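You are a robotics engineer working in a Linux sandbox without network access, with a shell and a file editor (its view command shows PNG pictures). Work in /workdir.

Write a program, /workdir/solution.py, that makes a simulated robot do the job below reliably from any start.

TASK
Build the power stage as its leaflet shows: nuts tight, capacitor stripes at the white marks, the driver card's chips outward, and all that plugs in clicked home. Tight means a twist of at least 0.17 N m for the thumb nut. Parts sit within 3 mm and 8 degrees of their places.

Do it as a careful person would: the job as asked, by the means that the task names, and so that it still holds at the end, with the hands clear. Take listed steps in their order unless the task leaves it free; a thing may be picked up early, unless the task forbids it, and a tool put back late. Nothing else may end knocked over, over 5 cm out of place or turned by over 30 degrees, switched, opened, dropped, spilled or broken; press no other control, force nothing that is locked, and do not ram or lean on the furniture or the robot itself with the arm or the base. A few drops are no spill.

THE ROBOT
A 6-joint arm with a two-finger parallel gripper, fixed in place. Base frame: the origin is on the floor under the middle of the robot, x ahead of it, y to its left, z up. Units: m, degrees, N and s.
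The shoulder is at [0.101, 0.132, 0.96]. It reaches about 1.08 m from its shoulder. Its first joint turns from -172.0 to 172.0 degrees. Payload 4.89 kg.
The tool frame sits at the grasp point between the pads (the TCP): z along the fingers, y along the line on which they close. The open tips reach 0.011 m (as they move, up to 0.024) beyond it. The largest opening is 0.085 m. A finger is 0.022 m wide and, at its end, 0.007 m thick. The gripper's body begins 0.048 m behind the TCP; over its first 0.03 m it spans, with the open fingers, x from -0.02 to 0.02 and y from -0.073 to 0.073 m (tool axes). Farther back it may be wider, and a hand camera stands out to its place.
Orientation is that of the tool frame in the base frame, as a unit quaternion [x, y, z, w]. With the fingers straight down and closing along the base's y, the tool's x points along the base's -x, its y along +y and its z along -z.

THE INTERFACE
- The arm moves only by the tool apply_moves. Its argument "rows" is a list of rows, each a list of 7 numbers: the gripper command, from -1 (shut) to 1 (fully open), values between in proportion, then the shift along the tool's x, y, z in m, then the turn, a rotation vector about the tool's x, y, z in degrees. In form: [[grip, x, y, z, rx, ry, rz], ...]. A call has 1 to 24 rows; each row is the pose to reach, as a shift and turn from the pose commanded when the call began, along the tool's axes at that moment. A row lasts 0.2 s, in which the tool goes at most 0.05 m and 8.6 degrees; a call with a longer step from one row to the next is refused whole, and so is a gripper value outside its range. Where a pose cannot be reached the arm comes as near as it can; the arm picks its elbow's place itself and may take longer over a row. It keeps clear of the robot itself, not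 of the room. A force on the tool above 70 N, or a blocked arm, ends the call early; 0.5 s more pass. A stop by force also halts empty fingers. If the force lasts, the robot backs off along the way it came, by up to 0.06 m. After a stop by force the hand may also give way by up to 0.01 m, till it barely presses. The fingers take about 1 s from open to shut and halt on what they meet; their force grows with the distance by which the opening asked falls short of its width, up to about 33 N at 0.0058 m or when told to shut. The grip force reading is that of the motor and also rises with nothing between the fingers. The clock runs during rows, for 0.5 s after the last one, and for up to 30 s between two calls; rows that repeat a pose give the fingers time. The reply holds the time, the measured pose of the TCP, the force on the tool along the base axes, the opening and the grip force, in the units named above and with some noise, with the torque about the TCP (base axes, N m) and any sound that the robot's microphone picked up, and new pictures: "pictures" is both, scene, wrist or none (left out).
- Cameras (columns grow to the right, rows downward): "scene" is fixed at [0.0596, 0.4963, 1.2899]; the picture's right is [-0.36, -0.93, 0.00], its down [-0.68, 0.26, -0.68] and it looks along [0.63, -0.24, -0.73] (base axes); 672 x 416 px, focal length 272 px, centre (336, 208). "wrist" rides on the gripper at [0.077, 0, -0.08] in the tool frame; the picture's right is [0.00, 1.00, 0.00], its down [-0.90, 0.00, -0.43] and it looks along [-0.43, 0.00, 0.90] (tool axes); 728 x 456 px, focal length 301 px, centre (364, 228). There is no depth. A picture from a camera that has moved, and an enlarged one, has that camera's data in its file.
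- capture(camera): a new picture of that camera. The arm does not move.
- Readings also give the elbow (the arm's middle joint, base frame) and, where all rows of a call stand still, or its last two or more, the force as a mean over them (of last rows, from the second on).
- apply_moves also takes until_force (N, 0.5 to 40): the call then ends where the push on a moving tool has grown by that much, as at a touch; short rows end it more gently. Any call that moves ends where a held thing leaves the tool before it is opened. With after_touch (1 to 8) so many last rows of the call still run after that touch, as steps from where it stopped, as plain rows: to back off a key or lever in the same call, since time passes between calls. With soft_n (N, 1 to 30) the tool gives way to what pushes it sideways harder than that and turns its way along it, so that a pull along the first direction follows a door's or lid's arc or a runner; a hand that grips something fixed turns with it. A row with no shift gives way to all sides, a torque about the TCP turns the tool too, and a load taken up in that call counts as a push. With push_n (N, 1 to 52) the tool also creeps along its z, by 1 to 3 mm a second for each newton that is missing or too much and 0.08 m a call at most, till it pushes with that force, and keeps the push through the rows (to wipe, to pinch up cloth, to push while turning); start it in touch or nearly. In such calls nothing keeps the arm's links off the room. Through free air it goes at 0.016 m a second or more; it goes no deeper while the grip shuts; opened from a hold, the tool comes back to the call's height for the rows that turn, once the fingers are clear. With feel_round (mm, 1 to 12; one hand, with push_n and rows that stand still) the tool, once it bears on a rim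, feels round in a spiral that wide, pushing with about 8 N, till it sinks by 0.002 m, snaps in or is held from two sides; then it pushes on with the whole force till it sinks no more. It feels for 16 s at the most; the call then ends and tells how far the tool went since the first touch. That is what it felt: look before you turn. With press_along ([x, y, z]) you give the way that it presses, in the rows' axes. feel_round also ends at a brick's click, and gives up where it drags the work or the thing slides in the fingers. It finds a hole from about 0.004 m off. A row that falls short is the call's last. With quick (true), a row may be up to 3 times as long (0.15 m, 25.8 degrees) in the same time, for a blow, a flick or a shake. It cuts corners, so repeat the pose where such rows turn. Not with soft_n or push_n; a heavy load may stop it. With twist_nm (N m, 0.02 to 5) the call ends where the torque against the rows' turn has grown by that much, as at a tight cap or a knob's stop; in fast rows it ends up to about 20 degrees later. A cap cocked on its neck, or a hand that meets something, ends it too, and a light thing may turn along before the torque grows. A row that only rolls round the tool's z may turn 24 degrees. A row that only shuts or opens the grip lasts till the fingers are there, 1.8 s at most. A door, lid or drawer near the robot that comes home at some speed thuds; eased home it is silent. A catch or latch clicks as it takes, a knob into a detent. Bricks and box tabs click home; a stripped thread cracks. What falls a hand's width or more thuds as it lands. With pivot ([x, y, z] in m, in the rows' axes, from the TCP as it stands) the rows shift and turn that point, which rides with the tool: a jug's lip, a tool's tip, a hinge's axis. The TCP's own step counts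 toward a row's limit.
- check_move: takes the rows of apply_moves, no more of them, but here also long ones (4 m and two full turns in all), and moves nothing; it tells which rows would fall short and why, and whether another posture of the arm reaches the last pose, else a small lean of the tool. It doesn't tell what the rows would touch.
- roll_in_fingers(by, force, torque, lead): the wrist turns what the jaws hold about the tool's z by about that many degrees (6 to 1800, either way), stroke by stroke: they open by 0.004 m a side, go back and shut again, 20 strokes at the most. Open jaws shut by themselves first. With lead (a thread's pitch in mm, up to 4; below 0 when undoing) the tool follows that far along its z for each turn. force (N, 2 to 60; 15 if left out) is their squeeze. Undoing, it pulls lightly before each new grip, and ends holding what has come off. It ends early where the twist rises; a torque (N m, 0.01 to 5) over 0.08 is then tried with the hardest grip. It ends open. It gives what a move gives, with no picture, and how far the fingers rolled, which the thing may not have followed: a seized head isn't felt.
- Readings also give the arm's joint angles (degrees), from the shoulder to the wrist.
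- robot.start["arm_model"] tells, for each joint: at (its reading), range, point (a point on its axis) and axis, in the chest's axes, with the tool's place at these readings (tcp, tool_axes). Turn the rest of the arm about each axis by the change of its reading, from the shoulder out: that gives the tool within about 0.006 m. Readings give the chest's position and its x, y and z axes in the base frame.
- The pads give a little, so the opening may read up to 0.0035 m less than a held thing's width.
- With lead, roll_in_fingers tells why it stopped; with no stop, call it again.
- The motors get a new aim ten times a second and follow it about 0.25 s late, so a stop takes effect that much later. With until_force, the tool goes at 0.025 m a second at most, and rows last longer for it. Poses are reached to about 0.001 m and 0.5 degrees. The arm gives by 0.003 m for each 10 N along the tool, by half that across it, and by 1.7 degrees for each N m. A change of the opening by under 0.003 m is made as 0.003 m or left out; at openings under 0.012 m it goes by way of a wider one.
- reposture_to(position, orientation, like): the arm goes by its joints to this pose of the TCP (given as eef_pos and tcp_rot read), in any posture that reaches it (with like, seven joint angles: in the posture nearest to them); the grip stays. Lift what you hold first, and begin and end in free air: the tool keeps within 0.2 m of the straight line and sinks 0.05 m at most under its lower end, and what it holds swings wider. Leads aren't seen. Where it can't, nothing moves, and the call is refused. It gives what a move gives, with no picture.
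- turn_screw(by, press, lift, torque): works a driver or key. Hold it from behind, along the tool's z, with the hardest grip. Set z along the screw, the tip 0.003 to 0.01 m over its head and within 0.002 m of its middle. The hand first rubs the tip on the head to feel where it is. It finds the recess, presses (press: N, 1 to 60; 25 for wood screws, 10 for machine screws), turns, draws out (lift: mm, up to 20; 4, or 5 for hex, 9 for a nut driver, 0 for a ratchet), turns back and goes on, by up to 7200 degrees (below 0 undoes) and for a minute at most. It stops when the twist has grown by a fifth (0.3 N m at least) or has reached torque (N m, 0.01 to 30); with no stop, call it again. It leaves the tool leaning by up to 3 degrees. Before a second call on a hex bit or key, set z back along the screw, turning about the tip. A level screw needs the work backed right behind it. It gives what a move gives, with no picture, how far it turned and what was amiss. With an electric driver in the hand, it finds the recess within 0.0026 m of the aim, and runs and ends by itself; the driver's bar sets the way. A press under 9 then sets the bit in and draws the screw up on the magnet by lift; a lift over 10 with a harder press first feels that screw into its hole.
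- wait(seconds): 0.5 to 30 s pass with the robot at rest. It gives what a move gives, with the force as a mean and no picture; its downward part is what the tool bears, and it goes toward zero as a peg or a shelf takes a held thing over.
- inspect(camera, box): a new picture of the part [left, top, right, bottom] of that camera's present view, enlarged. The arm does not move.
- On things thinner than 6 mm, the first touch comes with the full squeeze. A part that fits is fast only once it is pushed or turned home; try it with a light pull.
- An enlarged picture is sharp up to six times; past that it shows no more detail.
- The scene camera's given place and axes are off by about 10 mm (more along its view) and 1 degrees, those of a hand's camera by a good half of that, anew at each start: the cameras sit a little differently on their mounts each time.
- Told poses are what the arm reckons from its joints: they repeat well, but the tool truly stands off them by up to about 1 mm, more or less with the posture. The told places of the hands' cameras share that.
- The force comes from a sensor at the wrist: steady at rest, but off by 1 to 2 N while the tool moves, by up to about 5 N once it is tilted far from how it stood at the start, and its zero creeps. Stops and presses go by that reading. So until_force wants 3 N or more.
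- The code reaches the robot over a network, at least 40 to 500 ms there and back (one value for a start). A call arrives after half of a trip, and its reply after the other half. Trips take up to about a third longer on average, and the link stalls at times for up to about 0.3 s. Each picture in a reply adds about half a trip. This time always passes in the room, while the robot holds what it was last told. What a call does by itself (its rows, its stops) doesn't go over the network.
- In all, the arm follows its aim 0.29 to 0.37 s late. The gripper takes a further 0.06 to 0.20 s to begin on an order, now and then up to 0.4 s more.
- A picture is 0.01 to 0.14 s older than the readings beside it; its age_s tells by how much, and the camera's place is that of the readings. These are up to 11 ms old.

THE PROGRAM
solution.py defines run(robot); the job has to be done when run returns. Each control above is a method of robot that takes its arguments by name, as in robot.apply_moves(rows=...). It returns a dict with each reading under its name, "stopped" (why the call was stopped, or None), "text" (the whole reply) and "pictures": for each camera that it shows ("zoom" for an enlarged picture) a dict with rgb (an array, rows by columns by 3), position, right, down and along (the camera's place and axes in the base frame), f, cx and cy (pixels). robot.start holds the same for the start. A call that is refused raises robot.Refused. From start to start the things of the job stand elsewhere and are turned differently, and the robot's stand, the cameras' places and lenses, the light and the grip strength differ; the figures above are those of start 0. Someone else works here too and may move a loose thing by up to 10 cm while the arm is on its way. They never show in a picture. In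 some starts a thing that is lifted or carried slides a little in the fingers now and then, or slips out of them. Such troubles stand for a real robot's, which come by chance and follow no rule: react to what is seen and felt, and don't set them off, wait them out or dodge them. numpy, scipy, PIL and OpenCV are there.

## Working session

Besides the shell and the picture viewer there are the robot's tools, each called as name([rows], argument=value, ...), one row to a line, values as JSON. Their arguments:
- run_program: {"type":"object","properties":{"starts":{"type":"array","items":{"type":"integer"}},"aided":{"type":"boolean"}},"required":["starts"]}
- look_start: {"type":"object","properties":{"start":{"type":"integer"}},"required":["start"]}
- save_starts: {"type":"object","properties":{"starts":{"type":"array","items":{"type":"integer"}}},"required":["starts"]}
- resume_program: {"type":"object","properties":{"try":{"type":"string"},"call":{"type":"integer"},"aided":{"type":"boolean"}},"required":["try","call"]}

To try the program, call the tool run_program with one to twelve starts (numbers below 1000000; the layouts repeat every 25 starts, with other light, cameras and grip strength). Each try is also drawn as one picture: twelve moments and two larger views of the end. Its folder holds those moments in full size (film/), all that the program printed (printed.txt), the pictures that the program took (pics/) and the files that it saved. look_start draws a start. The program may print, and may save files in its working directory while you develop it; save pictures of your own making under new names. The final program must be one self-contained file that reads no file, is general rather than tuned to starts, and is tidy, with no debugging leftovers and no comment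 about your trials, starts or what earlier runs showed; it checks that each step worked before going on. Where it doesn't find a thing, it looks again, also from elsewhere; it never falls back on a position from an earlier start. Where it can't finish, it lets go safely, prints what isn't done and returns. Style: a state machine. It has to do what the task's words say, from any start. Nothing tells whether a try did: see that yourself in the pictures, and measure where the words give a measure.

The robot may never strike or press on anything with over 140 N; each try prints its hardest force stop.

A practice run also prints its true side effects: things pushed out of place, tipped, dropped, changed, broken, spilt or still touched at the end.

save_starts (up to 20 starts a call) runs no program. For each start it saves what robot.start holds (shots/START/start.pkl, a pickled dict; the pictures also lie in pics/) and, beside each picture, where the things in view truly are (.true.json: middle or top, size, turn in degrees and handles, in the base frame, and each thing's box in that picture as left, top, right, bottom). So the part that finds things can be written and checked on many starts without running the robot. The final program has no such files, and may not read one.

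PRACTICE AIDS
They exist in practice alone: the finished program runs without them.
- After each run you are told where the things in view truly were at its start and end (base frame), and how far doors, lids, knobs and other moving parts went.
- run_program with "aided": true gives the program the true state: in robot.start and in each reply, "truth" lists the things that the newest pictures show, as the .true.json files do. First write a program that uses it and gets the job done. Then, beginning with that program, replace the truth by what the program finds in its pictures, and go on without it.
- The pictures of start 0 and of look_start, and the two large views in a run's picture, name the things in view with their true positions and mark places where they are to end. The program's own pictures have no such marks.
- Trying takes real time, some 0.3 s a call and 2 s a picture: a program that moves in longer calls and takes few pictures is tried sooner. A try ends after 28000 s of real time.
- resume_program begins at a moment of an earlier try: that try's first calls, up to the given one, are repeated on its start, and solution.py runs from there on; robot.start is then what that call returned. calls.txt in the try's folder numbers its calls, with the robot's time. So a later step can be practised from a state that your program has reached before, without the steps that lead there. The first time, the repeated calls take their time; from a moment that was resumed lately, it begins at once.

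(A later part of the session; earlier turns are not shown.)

View /workdir/pics/m.png

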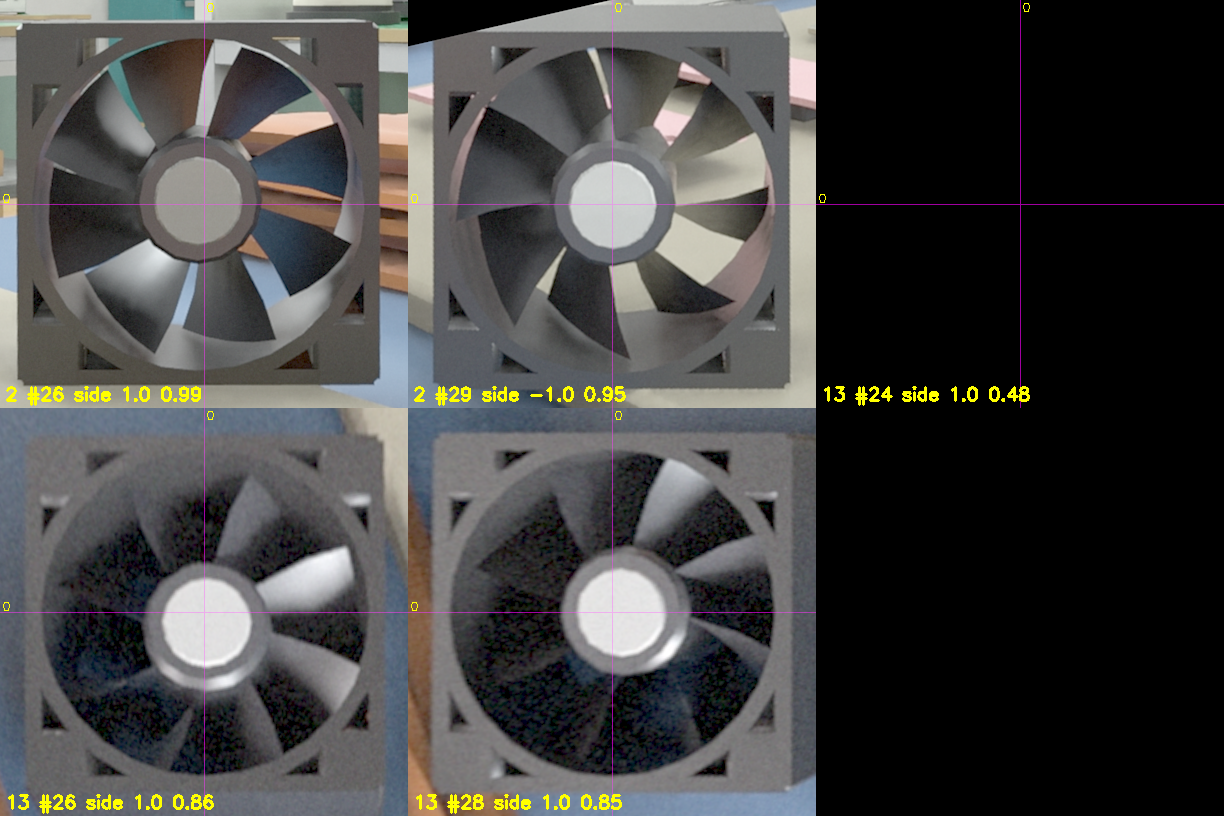

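```bash
cd /workdir && wc -l src/*.py && cat src/a_geom.py src/b_shapes.py src/c_models.py
```

```text
  131 src/a_geom.py
  168 src/b_shapes.py
  173 src/c_models.py
  176 src/d_vision.py
  289 src/e_find.py
   82 src/f_hand.py
  167 src/g_arm.py
   49 src/h_eyes.py
  213 src/i_plan.py
  438 src/j_job.py
 1886 total
from dataclasses import dataclass, replace
from enum import Enum, auto
from functools import cached_property, lru_cache

import numpy as np
import cv2
from scipy import ndimage, optimize
from scipy.spatial import ConvexHull, cKDTree
from scipy.spatial.transform import Rotation

# Lengths are in mm and angles in degrees throughout; the robot's metres are converted at the interface.
X, Y, Z = np.eye(3)


# ---------------------------------------------------------------- poses

def unit(v):
    v = np.asarray(v, float)
    return v / np.maximum(np.linalg.norm(v, axis=-1, keepdims=True), 1e-12)


def rot(axis, degrees):
    return Rotation.from_rotvec(unit(axis) * degrees, degrees=True).as_matrix()


def rotvec(R):
    return Rotation.from_matrix(R).as_rotvec(degrees=True)


def pose(p=(0, 0, 0), R=np.eye(3)):
    T = np.eye(4)
    T[:3, :3], T[:3, 3] = R, p
    return T


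def twist(x):
    """The pose for a shift x[:3] and a rotation vector x[3:]."""
    return pose(x[:3], Rotation.from_rotvec(x[3:], degrees=True).as_matrix())


def inv(T):
    return pose(-T[:3, :3].T @ T[:3, 3], T[:3, :3].T)


def apply(T, points):
    return np.asarray(points, float) @ T[:3, :3].T + T[:3, 3]


def shifted(T, by):
    return pose(T[:3, 3] + by, T[:3, :3])


def frame(y, z):
    """The rotation with this z axis and its y axis as near as may be to y."""
    z = unit(z)
    x = unit(np.cross(y, z))
    return np.column_stack([x, np.cross(z, x), z])


def angle(a, b):
    return float(np.degrees(np.arccos(np.clip(unit(a) @ unit(b), -1, 1))))


def gap(A, B):
    """Distance and turn between two poses."""
    return np.linalg.norm(A[:3, 3] - B[:3, 3]), np.linalg.norm(rotvec(A[:3, :3].T @ B[:3, :3]))


def heading(v):
    return float(np.degrees(np.arctan2(v[1], v[0])))


def wrap(a):
    return (a + 180) % 360 - 180


def blend(A, B, share):
    turn = rotvec(A[:3, :3].T @ B[:3, :3])
    return pose(A[:3, 3] + share * (B[:3, 3] - A[:3, 3]), A[:3, :3] @ twist(np.r_[0, 0, 0, turn * share])[:3, :3])


# ---------------------------------------------------------------- kinematics

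class Kinematics:
    """Closed-form kinematics of the six-joint arm in its elbow-up, wrist-down posture (base frame)."""

    def __init__(self, start):
        model = start["arm_model"]
        points = np.array(model["point"]) * 1000
        side = np.array(model["axis"][1])
        flat = lambda v: np.linalg.norm(v - (v @ side) * side)
        self.origin = points[0] + np.array(start["chest position"]) * 1000
        self.upper, self.fore = flat(points[3] - points[1]), flat(points[4] - points[3])
        self.offset = (points[6] - points[0]) @ side
        self.link = np.linalg.norm(points[6] - points[5] - ((points[6] - points[5]) @ model["axis"][6]) * np.array(model["axis"][6]))
        self.hand = (np.array(model["tcp"]) * 1000 - points[5]) @ model["axis"][6]
        self.limits = np.delete(np.array(model["range"]), 2, axis=0)

    def orientation(self, q):
        return rot(Z, q[0]) @ rot(Y, q[1] + q[2] - q[3]) @ rot(X, 90 - q[4]) @ rot(Y, 180) @ rot(Z, q[5])

    def forward(self, q):
        R, plane = self.orientation(q), rot(Z, q[0])
        lean = [rot(Y, a) for a in (q[1], q[1] + q[2], q[1] + q[2] - q[3])]
        wrist = self.upper * lean[0][:, 2] + self.fore * lean[1][:, 2] + self.link * lean[2][:, 0] + self.offset * Y
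        return pose(self.origin + plane @ wrist + self.hand * R[:, 2], R)

    def solve(self, T):
        """Joint angles and the places of shoulder, elbow and wrist joints, or None out of reach."""
        tool = T[:3, 2]
        wrist = T[:3, 3] - self.hand * tool - self.origin
        radius = np.hypot(wrist[0], wrist[1])
        if radius < self.offset + 100:
            return None
        pan = np.arctan2(wrist[1], wrist[0]) - np.arcsin(self.offset / radius)
        out, side = np.array([np.cos(pan), np.sin(pan), 0]), np.array([-np.sin(pan), np.cos(pan), 0])
        link = unit((tool @ out) * Z - tool[2] * out)
        bend = wrist - self.link * link
        r, h = bend @ out, bend[2]
        cosine = (r * r + h * h - self.upper ** 2 - self.fore ** 2) / (2 * self.upper * self.fore)
        if abs(cosine) >= 1:
            return None
        elbow = np.arccos(cosine)
        lift = np.arctan2(r, h) - np.arctan2(self.fore * np.sin(elbow), self.upper + self.fore * cosine)
        pitch = np.arctan2(-link[2], link @ out)
        across = np.array([link[1] * tool[2] - link[2] * tool[1], link[2] * tool[0] - link[0] * tool[2],
                           link[0] * tool[1] - link[1] * tool[0]])
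        roll = np.arctan2(T[:3, 0] @ across, -(T[:3, 0] @ link))
        q = np.degrees([pan, lift, elbow, lift + elbow - pitch, np.arccos(np.clip(tool @ side, -1, 1)), roll])
        knee = self.upper * (np.sin(lift) * out + np.cos(lift) * Z)
        return q, self.origin + np.array([knee, bend - self.offset * side, bend, wrist])


# ---------------------------------------------------------------- shapes

def sphere_points(count):
    k = np.arange(count) + 0.5
    z, turn = 1 - 2 * k / count, np.pi * (1 + 5 ** 0.5) * k
    return np.column_stack([np.sqrt(1 - z * z) * np.cos(turn), np.sqrt(1 - z * z) * np.sin(turn), z])


DIRECTIONS = sphere_points(200)

# Each colour as it looks beside the kitting board: red, green, blue, the spread of its shading, and its sheen.
COLOURS = {"other": (128, 128, 128, 0.5, 0), "board": (144, 137, 114, 0.19, 3), "table": (69, 97, 130, 0.19, 11),
           "metal": (138, 138, 134, 0.33, 25), "green": (25, 92, 53, 0.31, 34), "red": (140, 39, 31, 0.33, 15),
           "blue": (43, 85, 175, 0.27, 16), "brass": (144, 117, 49, 0.37, 20), "white": (228, 228, 218, 0.28, 7),
           "black": (40, 40, 39, 0.4, 22), "pink": (228, 164, 167, 0.13, 7), "copper": (145, 78, 36, 0.36, 16),
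           "navy": (35, 47, 92, 0.28, 30), "orange": (208, 101, 24, 0.21, 19), "yellow": (226, 190, 20, 0.31, 21)}
COLOUR_INDEX = {name: i for i, name in enumerate(COLOURS)}


class Solid:
    """A convex piece of one colour. A piece that is not drawn only hides and obstructs."""

    def __init__(self, points, colour, drawn=True):
        self.points, self.colour, self.drawn = np.array(points, float), colour, drawn
        self.hull = ConvexHull(self.points)
        self.planes = np.unique(self.hull.equations.round(4) + 0.0, axis=0)

    def moved(self, T):
        return Solid(apply(T, self.points), self.colour, self.drawn)

    def edges(self, step):
        """Rows of point, tangent and the two face normals along the edges."""
        rows, normals = [], self.hull.equations[:, :3]
        for i, (corners, beside) in enumerate(zip(self.hull.simplices, self.hull.neighbors)):
            for k, j in enumerate(beside):
                if j > i and normals[i] @ normals[j] < 0.999:
                    a, b = self.points[np.delete(corners, k)]
                    count = max(1, round(np.linalg.norm(b - a) / step))
                    rows += [np.r_[a + (b - a) * (n + 0.5) / count, unit(b - a), normals[i], normals[j]] for n in range(count)]
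        return rows

    def surface(self, area, rng):
        """Rows of point and normal, one for so much area."""
        a, b, c = self.points[self.hull.simplices].transpose(1, 0, 2)
        total = np.cumsum(np.linalg.norm(np.cross(b - a, c - a), axis=1) / 2)
        face = np.searchsorted(total, np.arange(area / 2, total[-1], area))
        s, t = np.sqrt(rng.random((len(face), 1))), (np.arange(len(face))[:, None] * 0.618034) % 1
        return np.hstack([a[face] * (1 - s) + s * (b[face] * (1 - t) + c[face] * t), self.hull.equations[face, :3]])


def box(xs, ys, zs, colour, bevel=0.0, drawn=True):
    low, high = np.array([sorted(r) if np.ndim(r) else (-r, r) for r in (xs, ys, zs)], float).T
    signs = np.array([(i, j, k) for i in (-1, 1) for j in (-1, 1) for k in (-1, 1)])
    cuts = bevel * (1 - np.eye(3)) if bevel else np.zeros((1, 3))
    return Solid(np.vstack([(low + high) / 2 + signs * ((high - low) / 2 - cut) for cut in cuts]), colour, drawn)


def lathe(profile, colour, at=(0, 0), sides=24, drawn=True):
    """A piece turned about z from (radius, z) pairs."""
    turn = np.arange(sides) * 2 * np.pi / sides
    return Solid([(at[0] + r * np.cos(a), at[1] + r * np.sin(a), z) for r, z in profile for a in turn], colour, drawn)


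def circle(centre, radius, count=20):
    """Edge rows of a hole's or rim's outline in a face that looks up."""
    turn = (np.arange(count) + 0.5) * 2 * np.pi / count
    return [np.r_[np.array(centre) + radius * np.array([c, s, 0]), -s, c, 0, Z, Z] for c, s in zip(np.cos(turn), np.sin(turn))]


class Shape:
    """A rigid thing made of solids, with samples of its edges and of its surface."""

    def __init__(self, solids, lines=(), step=2.0):
        self.solids, self.step = solids, step
        self.planes = np.vstack([s.planes for s in solids])
        self.first = np.cumsum([0] + [len(s.planes) for s in solids[:-1]])
        corners = np.vstack([s.points for s in solids])
        self.corners = corners[ConvexHull(corners).vertices]
        self.middle = (corners.min(0) + corners.max(0)) / 2
        self.radius = np.linalg.norm(corners - self.middle, axis=1).max()
        half = np.ptp(corners, axis=0) / 2
        self.levers = np.sqrt((half ** 2).sum() - half ** 2)
        self.lines = list(lines)

    def distance(self, points):
        """How far outside the points lie (a lower bound near corners); below 0 inside."""
        return np.maximum.reduceat(points @ self.planes[:, :3].T + self.planes[:, 3], self.first, axis=1).min(1)

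    def hides(self, points, eye):
        """Whether the shape lies between each point and the eye."""
        near = points @ self.planes[:, :3].T + self.planes[:, 3]
        rise = (self.planes[:, :3] @ eye + self.planes[:, 3]) - near
        share = -near / np.where(np.abs(rise) < 1e-9, 1e-9, rise)
        enter = np.maximum.reduceat(np.where(rise < 0, share, 0), self.first, axis=1)
        leave = np.minimum.reduceat(np.where(rise >= 0, share, 1), self.first, axis=1)
        return (np.maximum(enter, 0) + 0.002 < np.minimum(leave, 1)).any(1)

    @cached_property
    def edges(self):
        """Edge rows, and the solid that each belongs to (-1 for lines on a face)."""
        groups = [s.edges(self.step) if s.drawn else [] for s in self.solids]
        owner = np.array([i for i, rows in enumerate(groups) for _ in rows] + [-1] * len(self.lines))
        rows = np.array(sum(groups, []) + self.lines)
        outside = self.distance(rows[:, :3] + 0.05 * (rows[:, 6:9] + rows[:, 9:])) > -0.1
        return rows[outside], owner[outside]

    @cached_property
    def skin(self):
        """Surface points, their normals and colours, and the area that each stands for."""
        rng = np.random.default_rng(0)
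        whole, parts = sum(s.hull.area for s in self.solids), []
        for s in self.solids:
            area = min(whole / 900, s.hull.area / 36)
            parts += [np.r_[row, COLOUR_INDEX[s.colour], area] for row in s.surface(area, rng)]
        rows = np.array(parts)
        rows = rng.permutation(rows[self.distance(rows[:, :3] + 0.06 * rows[:, 3:6]) > 0]).astype(np.float32)
        return rows[:, :3], rows[:, 3:6], rows[:, 6].astype(int), rows[:, 7]

    @cached_property
    def cloud(self):
        """Points that outline the shape as an obstacle."""
        points = np.vstack([self.edges[0][:, :3], self.skin[0], self.corners])
        return points[np.unique((points / 2.5).round(), axis=0, return_index=True)[1]]

    @cached_property
    def exposure(self):
        """The area that each surface point shows toward each of DIRECTIONS."""
        points, normals, _, area = self.skin
        lifted = points + 0.1 * normals
        return np.array([area * np.maximum(normals @ d, 0) * ~self.hides(lifted, self.middle + 200 * d)
                         for d in DIRECTIONS], np.float32)

    @cached_property
    def least_area(self):
        """An area that the shape shows from nearly every side."""
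        return float(np.percentile(self.exposure.sum(1), 15))


class Body:
    """A shape at a pose."""

    def __init__(self, shape, T):
        self.shape, self.T = shape, T

    @property
    def centre(self):
        return apply(self.T, self.shape.middle)

    @property
    def bottom(self):
        return apply(self.T, self.shape.corners)[:, 2].min()

    @property
    def top(self):
        return apply(self.T, self.shape.corners)[:, 2].max()

    def distance(self, points):
        return self.shape.distance(apply(inv(self.T), points))

    def hides(self, points, eye):
        rays = unit(points - eye)
        near = np.linalg.norm(np.cross(rays, self.centre - eye), axis=1) < self.shape.radius
        hidden, back = np.zeros(len(points), bool), inv(self.T)
        if near.any():
            hidden[near] = self.shape.hides(apply(back, points[near]), apply(back, eye))
        return hidden


# ---------------------------------------------------------------- the kit
# The station frame has its origin on the kitting board under the middle of the chassis,
# x along the chassis from the fan to the transformer, y toward the leaflet and z up.
# Each part's frame has its origin in the middle of its underside.

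BOARD_HEIGHT = 750.0
TABLE_TOP, TABLE_EDGE, SINK_TOP, PCB_TOP, STUD_TOP = -10.0, -250.0, 46.0, 18.0, 66.0
PEGS = [(x, -150) for x in (-170, -120, -70, -20)]
STUDS = [(x, y) for x in (-105, -45) for y in (-40, 40)]
RINGS = [(72, y) for y in (48, 0, -48)]


def socket(at, inner, walls, top, colour):
    (x, y), (a, b), (c, d), zs = at, inner, walls, (PCB_TOP, top)
    return [box((x + s * a, x + s * (a + c)), (y - b - d, y + b + d), zs, colour, 0.6) for s in (-1, 1)] + \
           [box((x - a - 1, x + a + 1), (y + s * b, y + s * (b + d)), zs, colour, 0.6) for s in (-1, 1)]


def chassis_shape():
    solids = [box(190, 82, (0, 4), "metal"), box((-145, -5), 56, (4, SINK_TOP), "metal"),
              box((2.3, 186), 78, (16, PCB_TOP), "green")]
    solids += [lathe([(2.45, SINK_TOP), (2.45, STUD_TOP - 1.5), (1.5, STUD_TOP)], "metal", at, 12) for at in STUDS]
    for y, colour in ((12, "red"), (-12, "blue")):
        solids += [lathe([(7.6, PCB_TOP), (7.6, 74.2), (6.7, 75.2)], colour, (15, y), 6),
                   lathe([(2.4, 75), (2.4, 85), (1.2, 87)], "brass", (15, y), 12)]
    solids += [box((94.1, 101.7), (y - 7.5, y + 7.5), (PCB_TOP, PCB_TOP + 0.7), "white") for _, y in RINGS]
    solids += socket((143, -10), (14.4, 11.4), (3.4, 3.4), 26.3, "white")
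    solids += socket((143, -58), (30.5, 1.4), (4.4, 4.4), 28.3, "white")
    for s in (-1, 1):
        solids += [box((143 + s * 28.7, 143 + s * 31.5), (19.5, 72.5), (PCB_TOP, 25), "black", 0.6),
                   box((-181, -149), (s * 30.8, s * 33.7), (4, 38), "metal", 0.6)]
        for t in (-1, 1):
            solids += [box((143 + s * 14.3, 143 + s * 29), (46 + t * 23.7, 46 + t * 26.5), (PCB_TOP, 25), "black", 0.6),
                       box((-165 + t * 13.3, -165 + t * 16), (s * 23, s * 31), (4, 38), "metal", 0.6)]
    rims = [row for at in RINGS for radius in (18, 20.8) for row in circle((*at, 26), radius, 36)]
    return Shape(solids, rims, 3.0)


def bench_shape():
    solids = [box(430, (-200, 130), (TABLE_TOP, 0), "board"), box(750, (TABLE_EDGE, 450), (-40, TABLE_TOP), "table"),
              box((-60, 60), (104, 122), (0, 0.3), "other"), box((275, 345), (58, 72), (0, 10), "black")]
    solids += [lathe([(2.2, 0), (2.2, 12.5)], "metal", at, 8) for at in PEGS]
    solids += [box((x - 3.5, x + 3.5), (y - 9.5, y + 9.5), (0, 6), "black") for x in (70, 160) for y in (-125, -170)]
    solids += [box((x - 11, x + 11), (y - 3, y + 3), (0, 7.8), "black") for x in (-344, -272) for y in (12, 68)]
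    return Shape(solids)


def plate_shape():
    return Shape([box(19, 50, (0, 2), "pink")], circle((0, 40, 2), 3.1) + circle((0, -40, 2), 3.1))


def module_shape():
    solids = [box(17, 47, (0, 5), "metal"), box(16.5, 31, (5, 24), "white", 1.2)]
    for y in (-12, 12):
        solids += [box(8, (y - 6.8, y + 6.8), (24, 27.2), "metal", 0.7),
                   lathe([(2.35, 27), (2.35, 36.2), (1.2, 38.2)], "brass", (0, y), 12)]
    return Shape(solids, circle((0, 40, 5), 3.1) + circle((0, -40, 5), 3.1))


def nut_shape():
    return Shape([lathe([(5.4, 0), (5.4, 30)], "brass"), lathe([(5.05, 40.9), (5.05, 41.2)], "brass"),
                  lathe([(11.3, 30), (12.15, 30.8), (12.15, 40.2), (11.3, 41)], "black")], step=1.5)


def bar_shape(colour):
    return Shape([box(71, 7, (0, 3), "copper")] + [box((x - 12, x + 12), 7, (3, 20.2), colour, 2) for x in (-30, 30)],
                 sum((circle((x, 0, 3), 3.1) for x in (-60, 0, 60)), []))


def capacitor_shape():
    return Shape([lathe([(16.3, 0), (17.5, 1.2), (17.5, 48.8), (16.3, 50)], "navy"), lathe([(13.55, 49.9), (13.55, 50.2)], "metal"),
                  box((17, 17.7), 4.2, (1.7, 49.5), "white"), box((8.3, 17.3), 4.15, (50, 50.55), "white")])


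def relay_shape():
    corners = [(i * (14 - c), j * (11 - c), z) for c, z in ((1.2, 0), (0, 1.2), (0, 30)) for i in (-1, 1) for j in (-1, 1)]
    return Shape([Solid(corners, "orange"), box(10.5, 7.2, (30, 30.35), "orange")], step=1.5)


def transformer_shape():
    return Shape([box(28, 23, (0, 7), "black"), box(27.7, 10, (7, 55), "black", 1), box(18.3, 21, (16.7, 46.3), "yellow", 5)])


def card_shape():
    solids = [box(30, 1, (0, 52), "green")] + [box(xs, (-1, -4), (33, 45.5), "black", 0.7) for xs in ((-26, 0), (8, 24))]
    solids += [box((x - 6.1, x + 6.1), (-1, -4), (15.4, 28.2), colour, 0.8) for x, colour in ((-19, "yellow"), (0, "red"), (19, "yellow"))]
    return Shape(solids)


def fan_shape():
    faces = [pose((0, 0, 30), rot(Y, turn)) for turn in (90, -90)]
    hubs = [lathe([(7, 12.4), (7, 12.6)], "white").moved(T) for T in faces]
    rims = [np.r_[apply(T, row[:3]), (row[3:].reshape(3, 3) @ T[:3, :3].T).ravel()] for T in faces for row in circle((0, 0, 12.5), 27.2, 40)]
    return Shape([box(12.5, 30, (0, 60), "black"), *hubs], rims)


@dataclass
class Kind:
    shape: Shape
    mark: tuple             # colours by which it is spotted, and the width of that patch
    lookalikes: np.ndarray  # turns about its middle after which it looks much the same


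def turns(*pairs):
    """All products of turns about the given axes by the given angles."""
    products = [np.eye(3)]
    for axis, angles in pairs:
        products = [R @ rot(axis, a) for R in products for a in angles]
    return np.array(products)


HALVES, QUARTERS = (0, 180), (0, 90, 180, 270)
KINDS = {
    "transformer": Kind(transformer_shape(), (["yellow"], 30), turns((Y, QUARTERS))),
    "card": Kind(card_shape(), (["green"], 25), turns((Y, QUARTERS), (Z, HALVES))),
    "capacitor": Kind(capacitor_shape(), (["navy"], 35), turns((X, HALVES), (Z, range(0, 360, 30)))),
    "module": Kind(module_shape(), (["white"], 35), turns((Y, QUARTERS))),
    "plate": Kind(plate_shape(), (["pink"], 38), turns((Y, HALVES))),
    "red bar": Kind(bar_shape("red"), (["red"], 18), turns((X, QUARTERS))),
    "blue bar": Kind(bar_shape("blue"), (["blue"], 18), turns((X, QUARTERS))),
    "fan": Kind(fan_shape(), (["black"], 40), turns((Y, (0, 90)))),
    "relay": Kind(relay_shape(), (["orange"], 28), turns((Z, (0, 90)), (X, (0, 90)), (Y, (0, 90)))),
    "nut": Kind(nut_shape(), (["black", "brass"], 22), turns((X, HALVES))),
}
CHASSIS, BENCH = Body(chassis_shape(), np.eye(4)), Body(bench_shape(), np.eye(4))

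# The turns about its middle after which a part does its duty just as well.
SAME = {kind: turns((Z, HALVES)) for kind in KINDS} | {
    "plate": turns((Z, HALVES), (Y, HALVES)), "fan": turns((Z, HALVES), (X, QUARTERS)),
    "nut": turns((Z, range(0, 360, 15))), "capacitor": turns(), "card": turns()}


@lru_cache
def equivalents(kind):
    middle = KINDS[kind].shape.middle
    return [pose(middle, R) @ pose(-middle) for R in SAME[kind]]


class Part(Body):
    """A part of the kit, with the measures of its last fit."""

    def __init__(self, kind, T):
        super().__init__(KINDS[kind].shape, T)
        self.kind = kind
        self.edges = self.colour = self.area = self.score = 0.0
        self.sunk = False

    @property
    def plain(self):
        """Whether the pictures leave no doubt that it is there."""
        return self.edges > 0.45 and self.colour > 0.5 and self.area > 0.4 * self.shape.least_area and not self.sunk


@dataclass(eq=False)
class Seat:
    kind: str
    place: tuple
    lead: float         # how far above its place the part meets what guides it
    rest: float = 1.5   # how far above its place a light push leaves it
    clicks: bool = True
    part: Part = None
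    steps: int = 0


SEATS = [*(Seat("plate", (x, 0, SINK_TOP), 20, 4.5, False) for x in (-105, -45)),
         *(Seat("module", (x, 0, SINK_TOP + 2), 18, 0, False) for x in (-105, -45)),
         *(Seat("nut", (x, y, SINK_TOP + 7), 13, 5, False) for x, y in STUDS),
         Seat("red bar", (-45, 12, 75.2), 12), Seat("blue bar", (-45, -12, 75.2), 12),
         *(Seat("capacitor", (x, y, PCB_TOP), 8) for x, y in RINGS),
         Seat("relay", (143, -10, PCB_TOP), 8.3), Seat("transformer", (143, 46, PCB_TOP), 7),
         Seat("card", (143, -58, PCB_TOP), 10.3), Seat("fan", (-165, 0, 4), 34)]
```

```bash
cd /workdir && cat src/j_job.py
```

```text
# ---------------------------------------------------------------- the job

class State(Enum):
    FIND_BENCH = auto()
    CALIBRATE = auto()
    SURVEY = auto()
    CHOOSE = auto()
    SEARCH = auto()
    LOCATE = auto()
    GRASP = auto()
    SET_DOWN = auto()
    ALIGN = auto()
    INSERT = auto()
    PRESS = auto()
    TIGHTEN = auto()
    CHECK = auto()
    RECOVER = auto()
    PUT_ASIDE = auto()
    INSPECT = auto()
    FINISH = auto()


STEPS_PER_SEAT, TROUBLES_PER_SEAT, STEPS_BEFORE_SEATS = 80, 10, 12
NUT_TORQUE = 0.24
SEARCH_PLACES = [np.array([x, y, 0.0]) for x in range(-450, 451, 180) for y in (-140, 50)]


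def springs(R, shift, turn):
    """The stiffness that holds a fit to its prior, from the spreads expected along and about the axes R."""
    axes = np.kron(np.eye(2), R)
    return axes @ np.diag(1 / np.square([*shift, *turn])) @ axes.T


class Job:
    """The state machine. Each state is the method of its name, and returns the next state."""

    def __init__(self, robot):
        self.robot, self.arm, self.stock = robot, Arm(robot), Stock()
        self.seats, self.rng = [replace(seat) for seat in SEATS], np.random.default_rng(0)
        self.seat = self.part = self.move = None
        self.held = None           # the part in the fingers, in the tool frame
        self.lost = np.zeros(3)    # where a part that is missing was last known
        self.views, self.searched, self.failed = [], [], []
        self.steps = self.troubles = self.misses = 0

    def run(self, state=State.FIND_BENCH):
        while state:
            state = self.step(state)

    def step(self, state):
        counter, limit = (self.seat, STEPS_PER_SEAT) if self.seat else (self, STEPS_BEFORE_SEATS)
        counter.steps += 1
        if counter.steps > limit or self.troubles > TROUBLES_PER_SEAT:
            state = State.FINISH
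        try:
            return getattr(self, state.name.lower())()
        except (Trouble, self.robot.Refused) as trouble:
            print(f"{state.name}: {trouble}")
            self.troubles += 1
            return None if state is State.FINISH else State.RECOVER if self.seat else State.FIND_BENCH

    # ------------------------------------------------------------ looking

    def look_from(self, T, zoom, row):
        self.arm.asked = OPEN
        self.arm.travel(self.arm.raised(T, 0), self.stock.room())
        return self.arm.picture(zoom, row)

    def two_views(self, body, distance=240, zoom=2.5, row=190):
        """Views of a body from two sides about a right angle apart; after troubles, the sides vary."""
        arm, room, target = self.arm, self.stock.room(), body.centre
        points = apply(body.T, body.shape.skin[0][:40])
        others = [other for other in self.stock.bodies(body) if other is not BENCH and other.distance(target[None])[0] > 0]
        options = []
        for turn in range(-135, 136, 15):
            for lean, farther in ((32, 0), (42, 0), (20, 20), (32, 60)):
                T = arm.aim(target, rot(Z, turn) @ arm.outward(target), lean, distance + farther, row)
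                if arm.joints(T) is not None and room.hand_clearance(T, OPEN, 22) >= 22:
                    hidden = np.any([other.hides(points, (T @ arm.camera)[:3, 3]) for other in others], axis=0).mean()
                    cost = 60 * hidden + 0.3 * abs(lean - 32) + 0.1 * farther + (turn / 45) ** 2
                    options.append((cost + 15 * min(self.troubles, 2) * self.rng.random(), turn, T))
        if not options:
            raise Trouble("no place to look from")
        pairs = [(a[0] + b[0] + 0.4 * abs(b[1] - a[1] - 90), a[2], b[2]) for a in options for b in options]
        poses = min(pairs, key=lambda pair: pair[0])[1:]
        return [self.look_from(T, zoom, row) for T in sorted(poses, key=lambda T: gap(T, arm.tool)[1])]

    def seen(self, part, views, give=(0.2, 0.15)):
        """The part as its edges show it near its pose, given how freely it may rise and tip; None if it is not there."""
        search, fit = self.stock.search(part.kind, views, part), Part(part.kind, part.T)
        rise, tip = give
        fit_edges(fit, views, search.depths, prior=(part.T, springs(np.eye(3), (1, 1, rise), (tip, tip, 1.5 * tip))))
        search.rate(fit)
        there = fit.plain or fit.edges > 0.6 and fit.colour > -0.5
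        return fit if there and np.linalg.norm(fit.centre - part.centre) < 3.5 else None

    def find_bench(self):
        arm = self.arm
        hints = [heading(middle - PCB_MIDDLE[0] * rot(Z, heading(middle) - 90)[:, 0])
                 for middle, _ in likely_boards(View(self.robot.start["pictures"]["scene"]))[:1]]
        for turn in hints + [45, -45, 0, 80, -80, 115, -115]:
            arm.station = pose(rot(Z, turn) @ (780, 0, BOARD_HEIGHT), rot(Z, turn - 90))
            for target, distance in (((40, 0, 0), 450), ((0, 0, 0), 560)):
                view = self.look_from(arm.aim(np.array(target), Y, 17, distance, 150), 1.7, 150)
                found = chassis_in(view)
                if found is not None:
                    arm.station, self.views = pose(found[:3, 3], rot(Z, heading(found[:3, 0]))), [view]
                    return State.CALIBRATE
        print("The chassis was not found.")
        return State.FINISH

    def calibrate(self):
        arm, misfit = self.arm, np.inf
        for turn, lean in ((75, 25), (0, 50), (-75, 25), (0, 10), (40, 40), (-40, 40), (0, 30)):
            view = self.look_from(arm.aim(np.array([10, 0, 20.0]), rot(Z, turn) @ Y, lean, 330, 150), 1.7, 150)
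            if chassis_in(view, view.told @ inv(view.T)) is not None:
                self.views.append(view)
                arm.station, arm.mount, misfit = calibrate(self.views, arm.station, arm.mount)
            if len(self.views) >= 5 and misfit < 0.7:
                return State.SURVEY
        raise Trouble("the views of the chassis do not agree")

    def survey(self):
        arm, views = self.arm, []
        for x in (-440, -220, 0, 220, 440):
            target = np.array([x, -75, 0.0])
            views.append(self.look_from(arm.aim(target, unit(2 * Y + arm.outward(target)), 15, 520, 150), 1.7, 150))
        self.stock.update(views)
        return State.CHOOSE

    def search(self):
        """Looks at one more stretch of the bench, outward from where the missing part was last known."""
        lost = np.clip(self.lost, (-520, -190, 0), (520, 90, 0))
        places = [place for place in (lost, *SEARCH_PLACES) if all(np.linalg.norm(place - done) > 60 for done in self.searched)]
        if not places:
            places, self.searched, self.troubles = [lost], [], self.troubles + 1
        place = min(places, key=lambda place: np.linalg.norm(place - lost))
        self.searched.append(place)
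        self.stock.update(self.two_views(Part(self.seat.kind, pose(place + ground_level(place) * Z)), 330, 1.7, 150))
        return State.CHOOSE

    # ------------------------------------------------------------ taking a part

    def choose(self):
        seat = next((seat for seat in self.seats if seat.part is None), None)
        if seat is None:
            return State.INSPECT
        self.seat = seat
        parts = [part for part in self.stock.loose if part.kind == seat.kind]
        if not parts:
            return State.SEARCH
        self.part = min(parts, key=self.effort) if len(parts) > 1 else parts[0]
        return State.LOCATE

    def plan(self, part, grip=None):
        return Planner(self.arm, self.stock, part, self.seat if part.kind == self.seat.kind else None, self.failed, grip).plan()

    def effort(self, part):
        move = self.plan(part)
        return -1 if sits_in(part, self.seat, 8, 15) else move.cost + 30 * (not move.seated) if move else 1e3

    def locate(self):
        stock, old = self.stock, self.part
        views = self.two_views(old)
        stock.loose.remove(old)
        search = stock.search(old.kind, views)
        fits = [search.polish(search.refine(Part(old.kind, old.T), (4, 3, 3, 2, 1.5, 1, 1, 0.7, 0.5))), search.find(old.centre)]
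        part = self.part = max((fit for fit in fits if fit and fit.plain), key=lambda fit: fit.score, default=None)
        stock.loose += [part] if part else []
        stock.update(views, part)
        if part is None:
            print(f"The {old.kind} is not where it was.")
            self.lost, self.troubles = old.centre, self.troubles + 1
            return State.CHOOSE
        if part.kind == "nut" and sits_in(part, self.seat, 7) and self.troubles < 3:
            stock.loose.remove(part)
            return State.TIGHTEN
        self.move = self.plan(part)
        if self.move:
            return State.GRASP
        self.part = self.in_the_way(part)
        return State.LOCATE

    def in_the_way(self, part):
        """A loose neighbour that has to be moved before the part can be taken."""
        spacing = lambda other: other.distance(apply(part.T, part.shape.cloud)).min()
        near = sorted((other for other in self.stock.loose if other is not part and spacing(other) < 90), key=spacing)
        near = [other for other in near if other.kind not in ("plate", "card")]
        for away in [[other] for other in near] + [near]:
            stock = Stock([other for other in self.stock.loose if other not in away], self.stock.mounted)
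            if Planner(self.arm, stock, part, self.seat if part.kind == self.seat.kind else None).plan():
                for other in filter(self.plan, away):
                    return other
        raise Trouble(f"no way to take the {part.kind}")

    def grasp(self):
        arm, part, grip = self.arm, self.part, self.move.grip
        self.failed.append(part.T @ grip.T)
        arm.travel(backed(part.T @ grip.T, Planner.APPROACH), self.stock.room())
        seen = self.seen(part, [arm.picture(2, 250)])
        if not seen:
            print(f"The {part.kind} does not show where it should.")
            self.troubles += 1
            return State.LOCATE
        part.T = seen.T
        T = part.T @ grip.T
        arm.grip(self.move.opening)
        if arm.feel(backed(T, 6), 7, 8) or arm.feel(T, 7) and gap(arm.tool, T)[0] > 2.5:
            raise Trouble(f"the fingers met something beside the {part.kind}")
        if part.top - ground_level(part.centre) < 4:
            arm.feel(shifted(T, -7 * Z), 5, 1.5)
        arm.grip(0)
        if not max(grip.hold.width - 4.5, 1) < arm.opening < grip.hold.width + 2.5:
            raise Trouble(f"the fingers did not close on the {part.kind}")
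        self.failed.pop()
        self.stock.loose.remove(part)
        self.held, arm.load, self.misses, self.searched = Part(part.kind, inv(arm.tool) @ part.T), arm.opening, 0, []
        self.held.T[1, 3] = inv(grip.T)[1, 3]
        if arm.feel(shifted(arm.tool, 22 * Z), 10):
            self.let_go()
            if sits_in(part, self.seat):
                return State.CHECK
            self.stock.loose.append(part)
            self.failed.append(T)
            raise Trouble(f"the {part.kind} is caught")
        return State.ALIGN if self.move.seated else State.SET_DOWN

    # ------------------------------------------------------------ holding a part

    def sight(self, slack):
        """Fits the part in the fingers anew, from other guesses too if it has slid; returns the view."""
        arm, kind = self.arm, self.held.kind
        view = arm.picture(1.5 if self.held.shape.radius > 50 else 2, 290)
        depth, stiffness = view.render([])[0], springs(arm.tool[:3, :3], (slack, 0.7, slack), (0.7, 2 * slack, 0.7))
        reaches = (4, 4, 3, 2, 2, 1.5) * (slack > 1) + (1.5, 1, 1, 0.7, 0.5, 0.5, 0.4, 0.3)
        pads = pose((tip_reach(arm.opening) - 6) * Z)

        def fitted(x, z, turn):
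            part = Part(kind, arm.tool @ pose((x, 0, z)) @ pads @ pose(R=rot(Y, turn)) @ inv(pads) @ self.held.T)
            part.edges = fit_edges(part, [view], [depth], reaches, (part.T, stiffness))
            return part

        best = fitted(0, 0, 0)
        if best.edges < 0.7:
            rival = max((fitted(x, z, turn) for x in (-5, 0, 5) for z in (-3, 3, 8) for turn in (-24, -12, 0, 12, 24)), key=lambda part: part.edges)
            best = rival if rival.edges > best.edges + 0.15 else best
        if best.edges < 0.35:
            raise Trouble(f"the {kind} does not show in the fingers as it should")
        self.held = Part(kind, inv(arm.tool) @ best.T)
        self.held.edges = best.edges
        return view

    def seat_offset(self, view):
        """The shift at which the view shows the seat, against where the arm reckons it."""
        chassis = Body(CHASSIS.shape, np.eye(4))
        depth = view.render([Body(self.held.shape, self.arm.tool @ self.held.T), *self.stock.mounted])[0]
        prior = np.eye(4), springs(np.eye(3), (1, 1, 0.3), (0.02, 0.02, 0.05))
        fit_edges(chassis, [view], [depth], (1.5, 1.5, 1, 1, 0.7, 0.5, 0.5, 0.4), prior)
        return apply(chassis.T, self.seat.place) - self.seat.place

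    def has_slid(self):
        """Whether the part sits so differently in the fingers that the move had to be planned anew."""
        grip = Grip(self.move.grip.hold, inv(self.held.T), 0)
        far, turn = gap(grip.T, self.move.grip.T)
        if far < 3 and turn < 6:
            return False
        move = self.plan(Part(self.held.kind, self.arm.tool @ self.held.T), grip)
        if not move:
            self.misses += 3
            raise Trouble(f"the {self.held.kind} has slid too far in the fingers")
        self.move = move
        return True

    def tool_for(self, goal):
        """The tool pose that brings the held part to the goal."""
        if self.held.kind == "nut":
            planned = goal @ self.move.grip.T
            axis = planned[:3, :3] @ self.held.T[:3, 2]
            R = rot(np.cross(axis, goal[:3, 2]) + 1e-9 * X, angle(axis, goal[:3, 2])) @ planned[:3, :3]
            return pose(goal[:3, 3] - R @ self.held.T[:3, 3], R)
        return goal @ inv(self.held.T)

    def height(self):
        """How far the held part is above its goal."""
        return (self.arm.tool @ self.held.T)[2, 3] - self.move.goal[2, 3]

    def let_go(self):
        arm = self.arm
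        self.lost, self.held = arm.tool[:3, 3], None
        arm.grip(min(self.move.grip.hold.width + Planner.RELEASE, OPEN))
        arm.move(backed(arm.tool, Planner.APPROACH), 8)

    def set_down(self):
        arm, goal, kind = self.arm, self.move.goal, self.held.kind
        arm.travel(self.tool_for(shifted(goal, 18 * Z)), self.stock.room(), self.held)
        self.sight(3)
        if self.has_slid():
            return State.ALIGN if self.move.seated else State.SET_DOWN
        arm.feel(self.tool_for(shifted(goal, 6 * Z)), 6, 6)
        for force in (4, 6, 7):
            if self.height() > 2.2:
                arm.feel(self.tool_for(shifted(goal, -6 * Z)), force, 1.5)
        if not -5 < self.height() < 6:
            raise Trouble(f"the {kind} did not meet the board where it should")
        self.part = Part(kind, arm.tool @ self.held.T)
        self.stock.loose.append(self.part)
        self.let_go()
        return State.LOCATE if kind == self.seat.kind else State.CHOOSE

    # ------------------------------------------------------------ mounting it

    def align(self):
        arm, lead, goal = self.arm, self.seat.lead, self.move.goal
        arm.travel(self.tool_for(shifted(goal, (lead + 16) * Z)), self.stock.room(), self.held)
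        offset = self.seat_offset(self.sight(3))
        if self.has_slid():
            return State.ALIGN if self.move.seated else State.SET_DOWN
        arm.settle(self.tool_for(shifted(goal, offset + (lead + 3) * Z)), 1)
        offset = self.seat_offset(self.sight(1))
        arm.settle(self.tool_for(shifted(goal, offset + (lead + 2) * Z)))
        return State.INSERT

    def insert(self):
        arm, seat = self.arm, self.seat
        arm.clicked = False
        arm.feel(shifted(arm.tool, ((3.8 if seat.kind == "plate" else -3) - self.height()) * Z), 6, 1.5)
        if self.height() > seat.rest + 2.5:
            arm.work_in(14 if seat.clicks else 9)
        if abs(self.height() - seat.rest) > 2.8:
            raise Trouble(f"the {seat.kind} does not go in")
        if seat.clicks:
            return State.PRESS
        self.let_go()
        return State.TIGHTEN if seat.kind == "nut" else State.CHECK

    def press(self):
        arm = self.arm
        for force in (28, 38):
            if not arm.clicked:
                arm.feel(shifted(arm.tool, -(0.35 * force + 4) * Z), force, 1.5)
        if not arm.clicked:
            arm.feel(shifted(arm.tool, 16 * Z), 40, 1.5)
            raise Trouble(f"the {self.seat.kind} did not click home")
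        self.let_go()
        return State.CHECK

    def tighten(self):
        arm, room = self.arm, self.stock.room()
        nut = Part("nut", pose(np.array(self.seat.place) + self.seat.rest * Z))
        at = np.array(self.seat.place) + (35.3 + tip_reach(24)) * Z
        T = min((pose(at, frame(side * X, -Z)) for side in (1, -1)), key=lambda T: T[:3, 0] @ arm.outward(at))
        arm.asked, self.lost = 36, nut.centre
        arm.travel(shifted(T, 40 * Z), Room([*self.stock.bodies(), nut]))
        if not self.seen(nut, [arm.picture(2, 250)], (3, 1)):
            raise Trouble("the nut does not stand on its stud")
        if arm.feel(T, 7):
            raise Trouble("the fingers met something beside the nut")
        for _ in range(6):
            arm.note(self.robot.roll_in_fingers(by=720, force=25, torque=NUT_TORQUE, lead=0.7))
            if "torque" in (arm.reply["stopped"] or ""):
                arm.move(shifted(arm.tool, 40 * Z), 10)
                return State.CHECK
            arm.move(pose(at, arm.tool[:3, :3]))
        raise Trouble("the nut does not get tight")

    def in_place(self, part, seat, views):
        fit = self.seen(part, views, (1, 0.7))
        return fit is not None and sits_in(fit, seat)

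    def check(self):
        seat = self.seat
        part = Part(seat.kind, pose(seat.place))
        self.lost = part.centre
        if not (self.in_place(part, seat, [self.arm.picture(2, 250)]) or self.in_place(part, seat, self.two_views(part))):
            raise Trouble(f"the {seat.kind} does not sit in its place")
        seat.part, self.troubles, self.failed = part, 0, []
        self.stock.mounted.append(part)
        return State.CHOOSE

    # ------------------------------------------------------------ troubles, and the end

    def recover(self):
        """Backs away. A part that is still held as it should be gets another try."""
        arm = self.arm
        if self.held:
            self.lost, as_before = arm.tool[:3, 3], arm.load is not None
            arm.grip(0)
            if arm.opening > 1:
                arm.load, self.misses = arm.opening, self.misses + 1
                arm.feel(shifted(arm.tool, 20 * Z), 25)
                return State.ALIGN if as_before and self.move.seated and self.misses < 3 else State.PUT_ASIDE
            self.held = None
        else:
            arm.grip(min(max(arm.asked, arm.opening + 8), OPEN))
        arm.feel(backed(arm.tool, Planner.APPROACH), 15, 8)
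        return State.CHOOSE

    def put_aside(self):
        """Lowers what is in the fingers onto a free place of the board, however it hangs, to be found and taken anew."""
        arm, room = self.arm, self.stock.room()
        spots = Planner(arm, self.stock, Part(self.held.kind, arm.tool @ self.held.T), None).spots
        poses = [pose(spot + 26 * Z, frame(rot(Z, turn) @ X, -Z)) for _, spot in spots for turn in range(0, 360, 30)]
        poses = [T for T in poses if arm.joints(T) is not None and room.hand_clearance(T, arm.opening + 8) > 2
                 and room.body_clearance(Body(self.held.shape, T @ self.held.T), standing=True) > 5]
        if poses:
            T = min(poses[:12], key=lambda T: gap(T, arm.tool)[1])
            arm.travel(shifted(T, 90 * Z), room, self.held)
        arm.feel(shifted(arm.tool, (10 - arm.tool[2, 3]) * Z), 4)
        self.let_go()
        return State.CHOOSE

    def inspect(self):
        """Looks the whole stage over; a part that has left its place is to be mounted again."""
        views = self.two_views(CHASSIS, 330, 1.7, 150)
        for seat in self.seats:
            part = seat.part
            if seat.kind != "plate" and not (self.in_place(part, seat, views) or self.in_place(part, seat, self.two_views(part))):
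                print(f"The {seat.kind} does not show in its place.")
                self.stock.mounted.remove(part)
                seat.part, self.lost = None, part.centre
                return State.CHOOSE
        return State.FINISH

    def finish(self):
        arm = self.arm
        undone = [seat.kind for seat in self.seats if seat.part is None]
        print("Not done: " + ", ".join(undone) + "." if undone else "The power stage is built.")
        if self.held:
            arm.feel(shifted(arm.tool, 20 * Z), 25)
            self.put_aside()
        arm.move(arm.raised(arm.tool, 200))
        return None


def run(robot):
    Job(robot).run()
```

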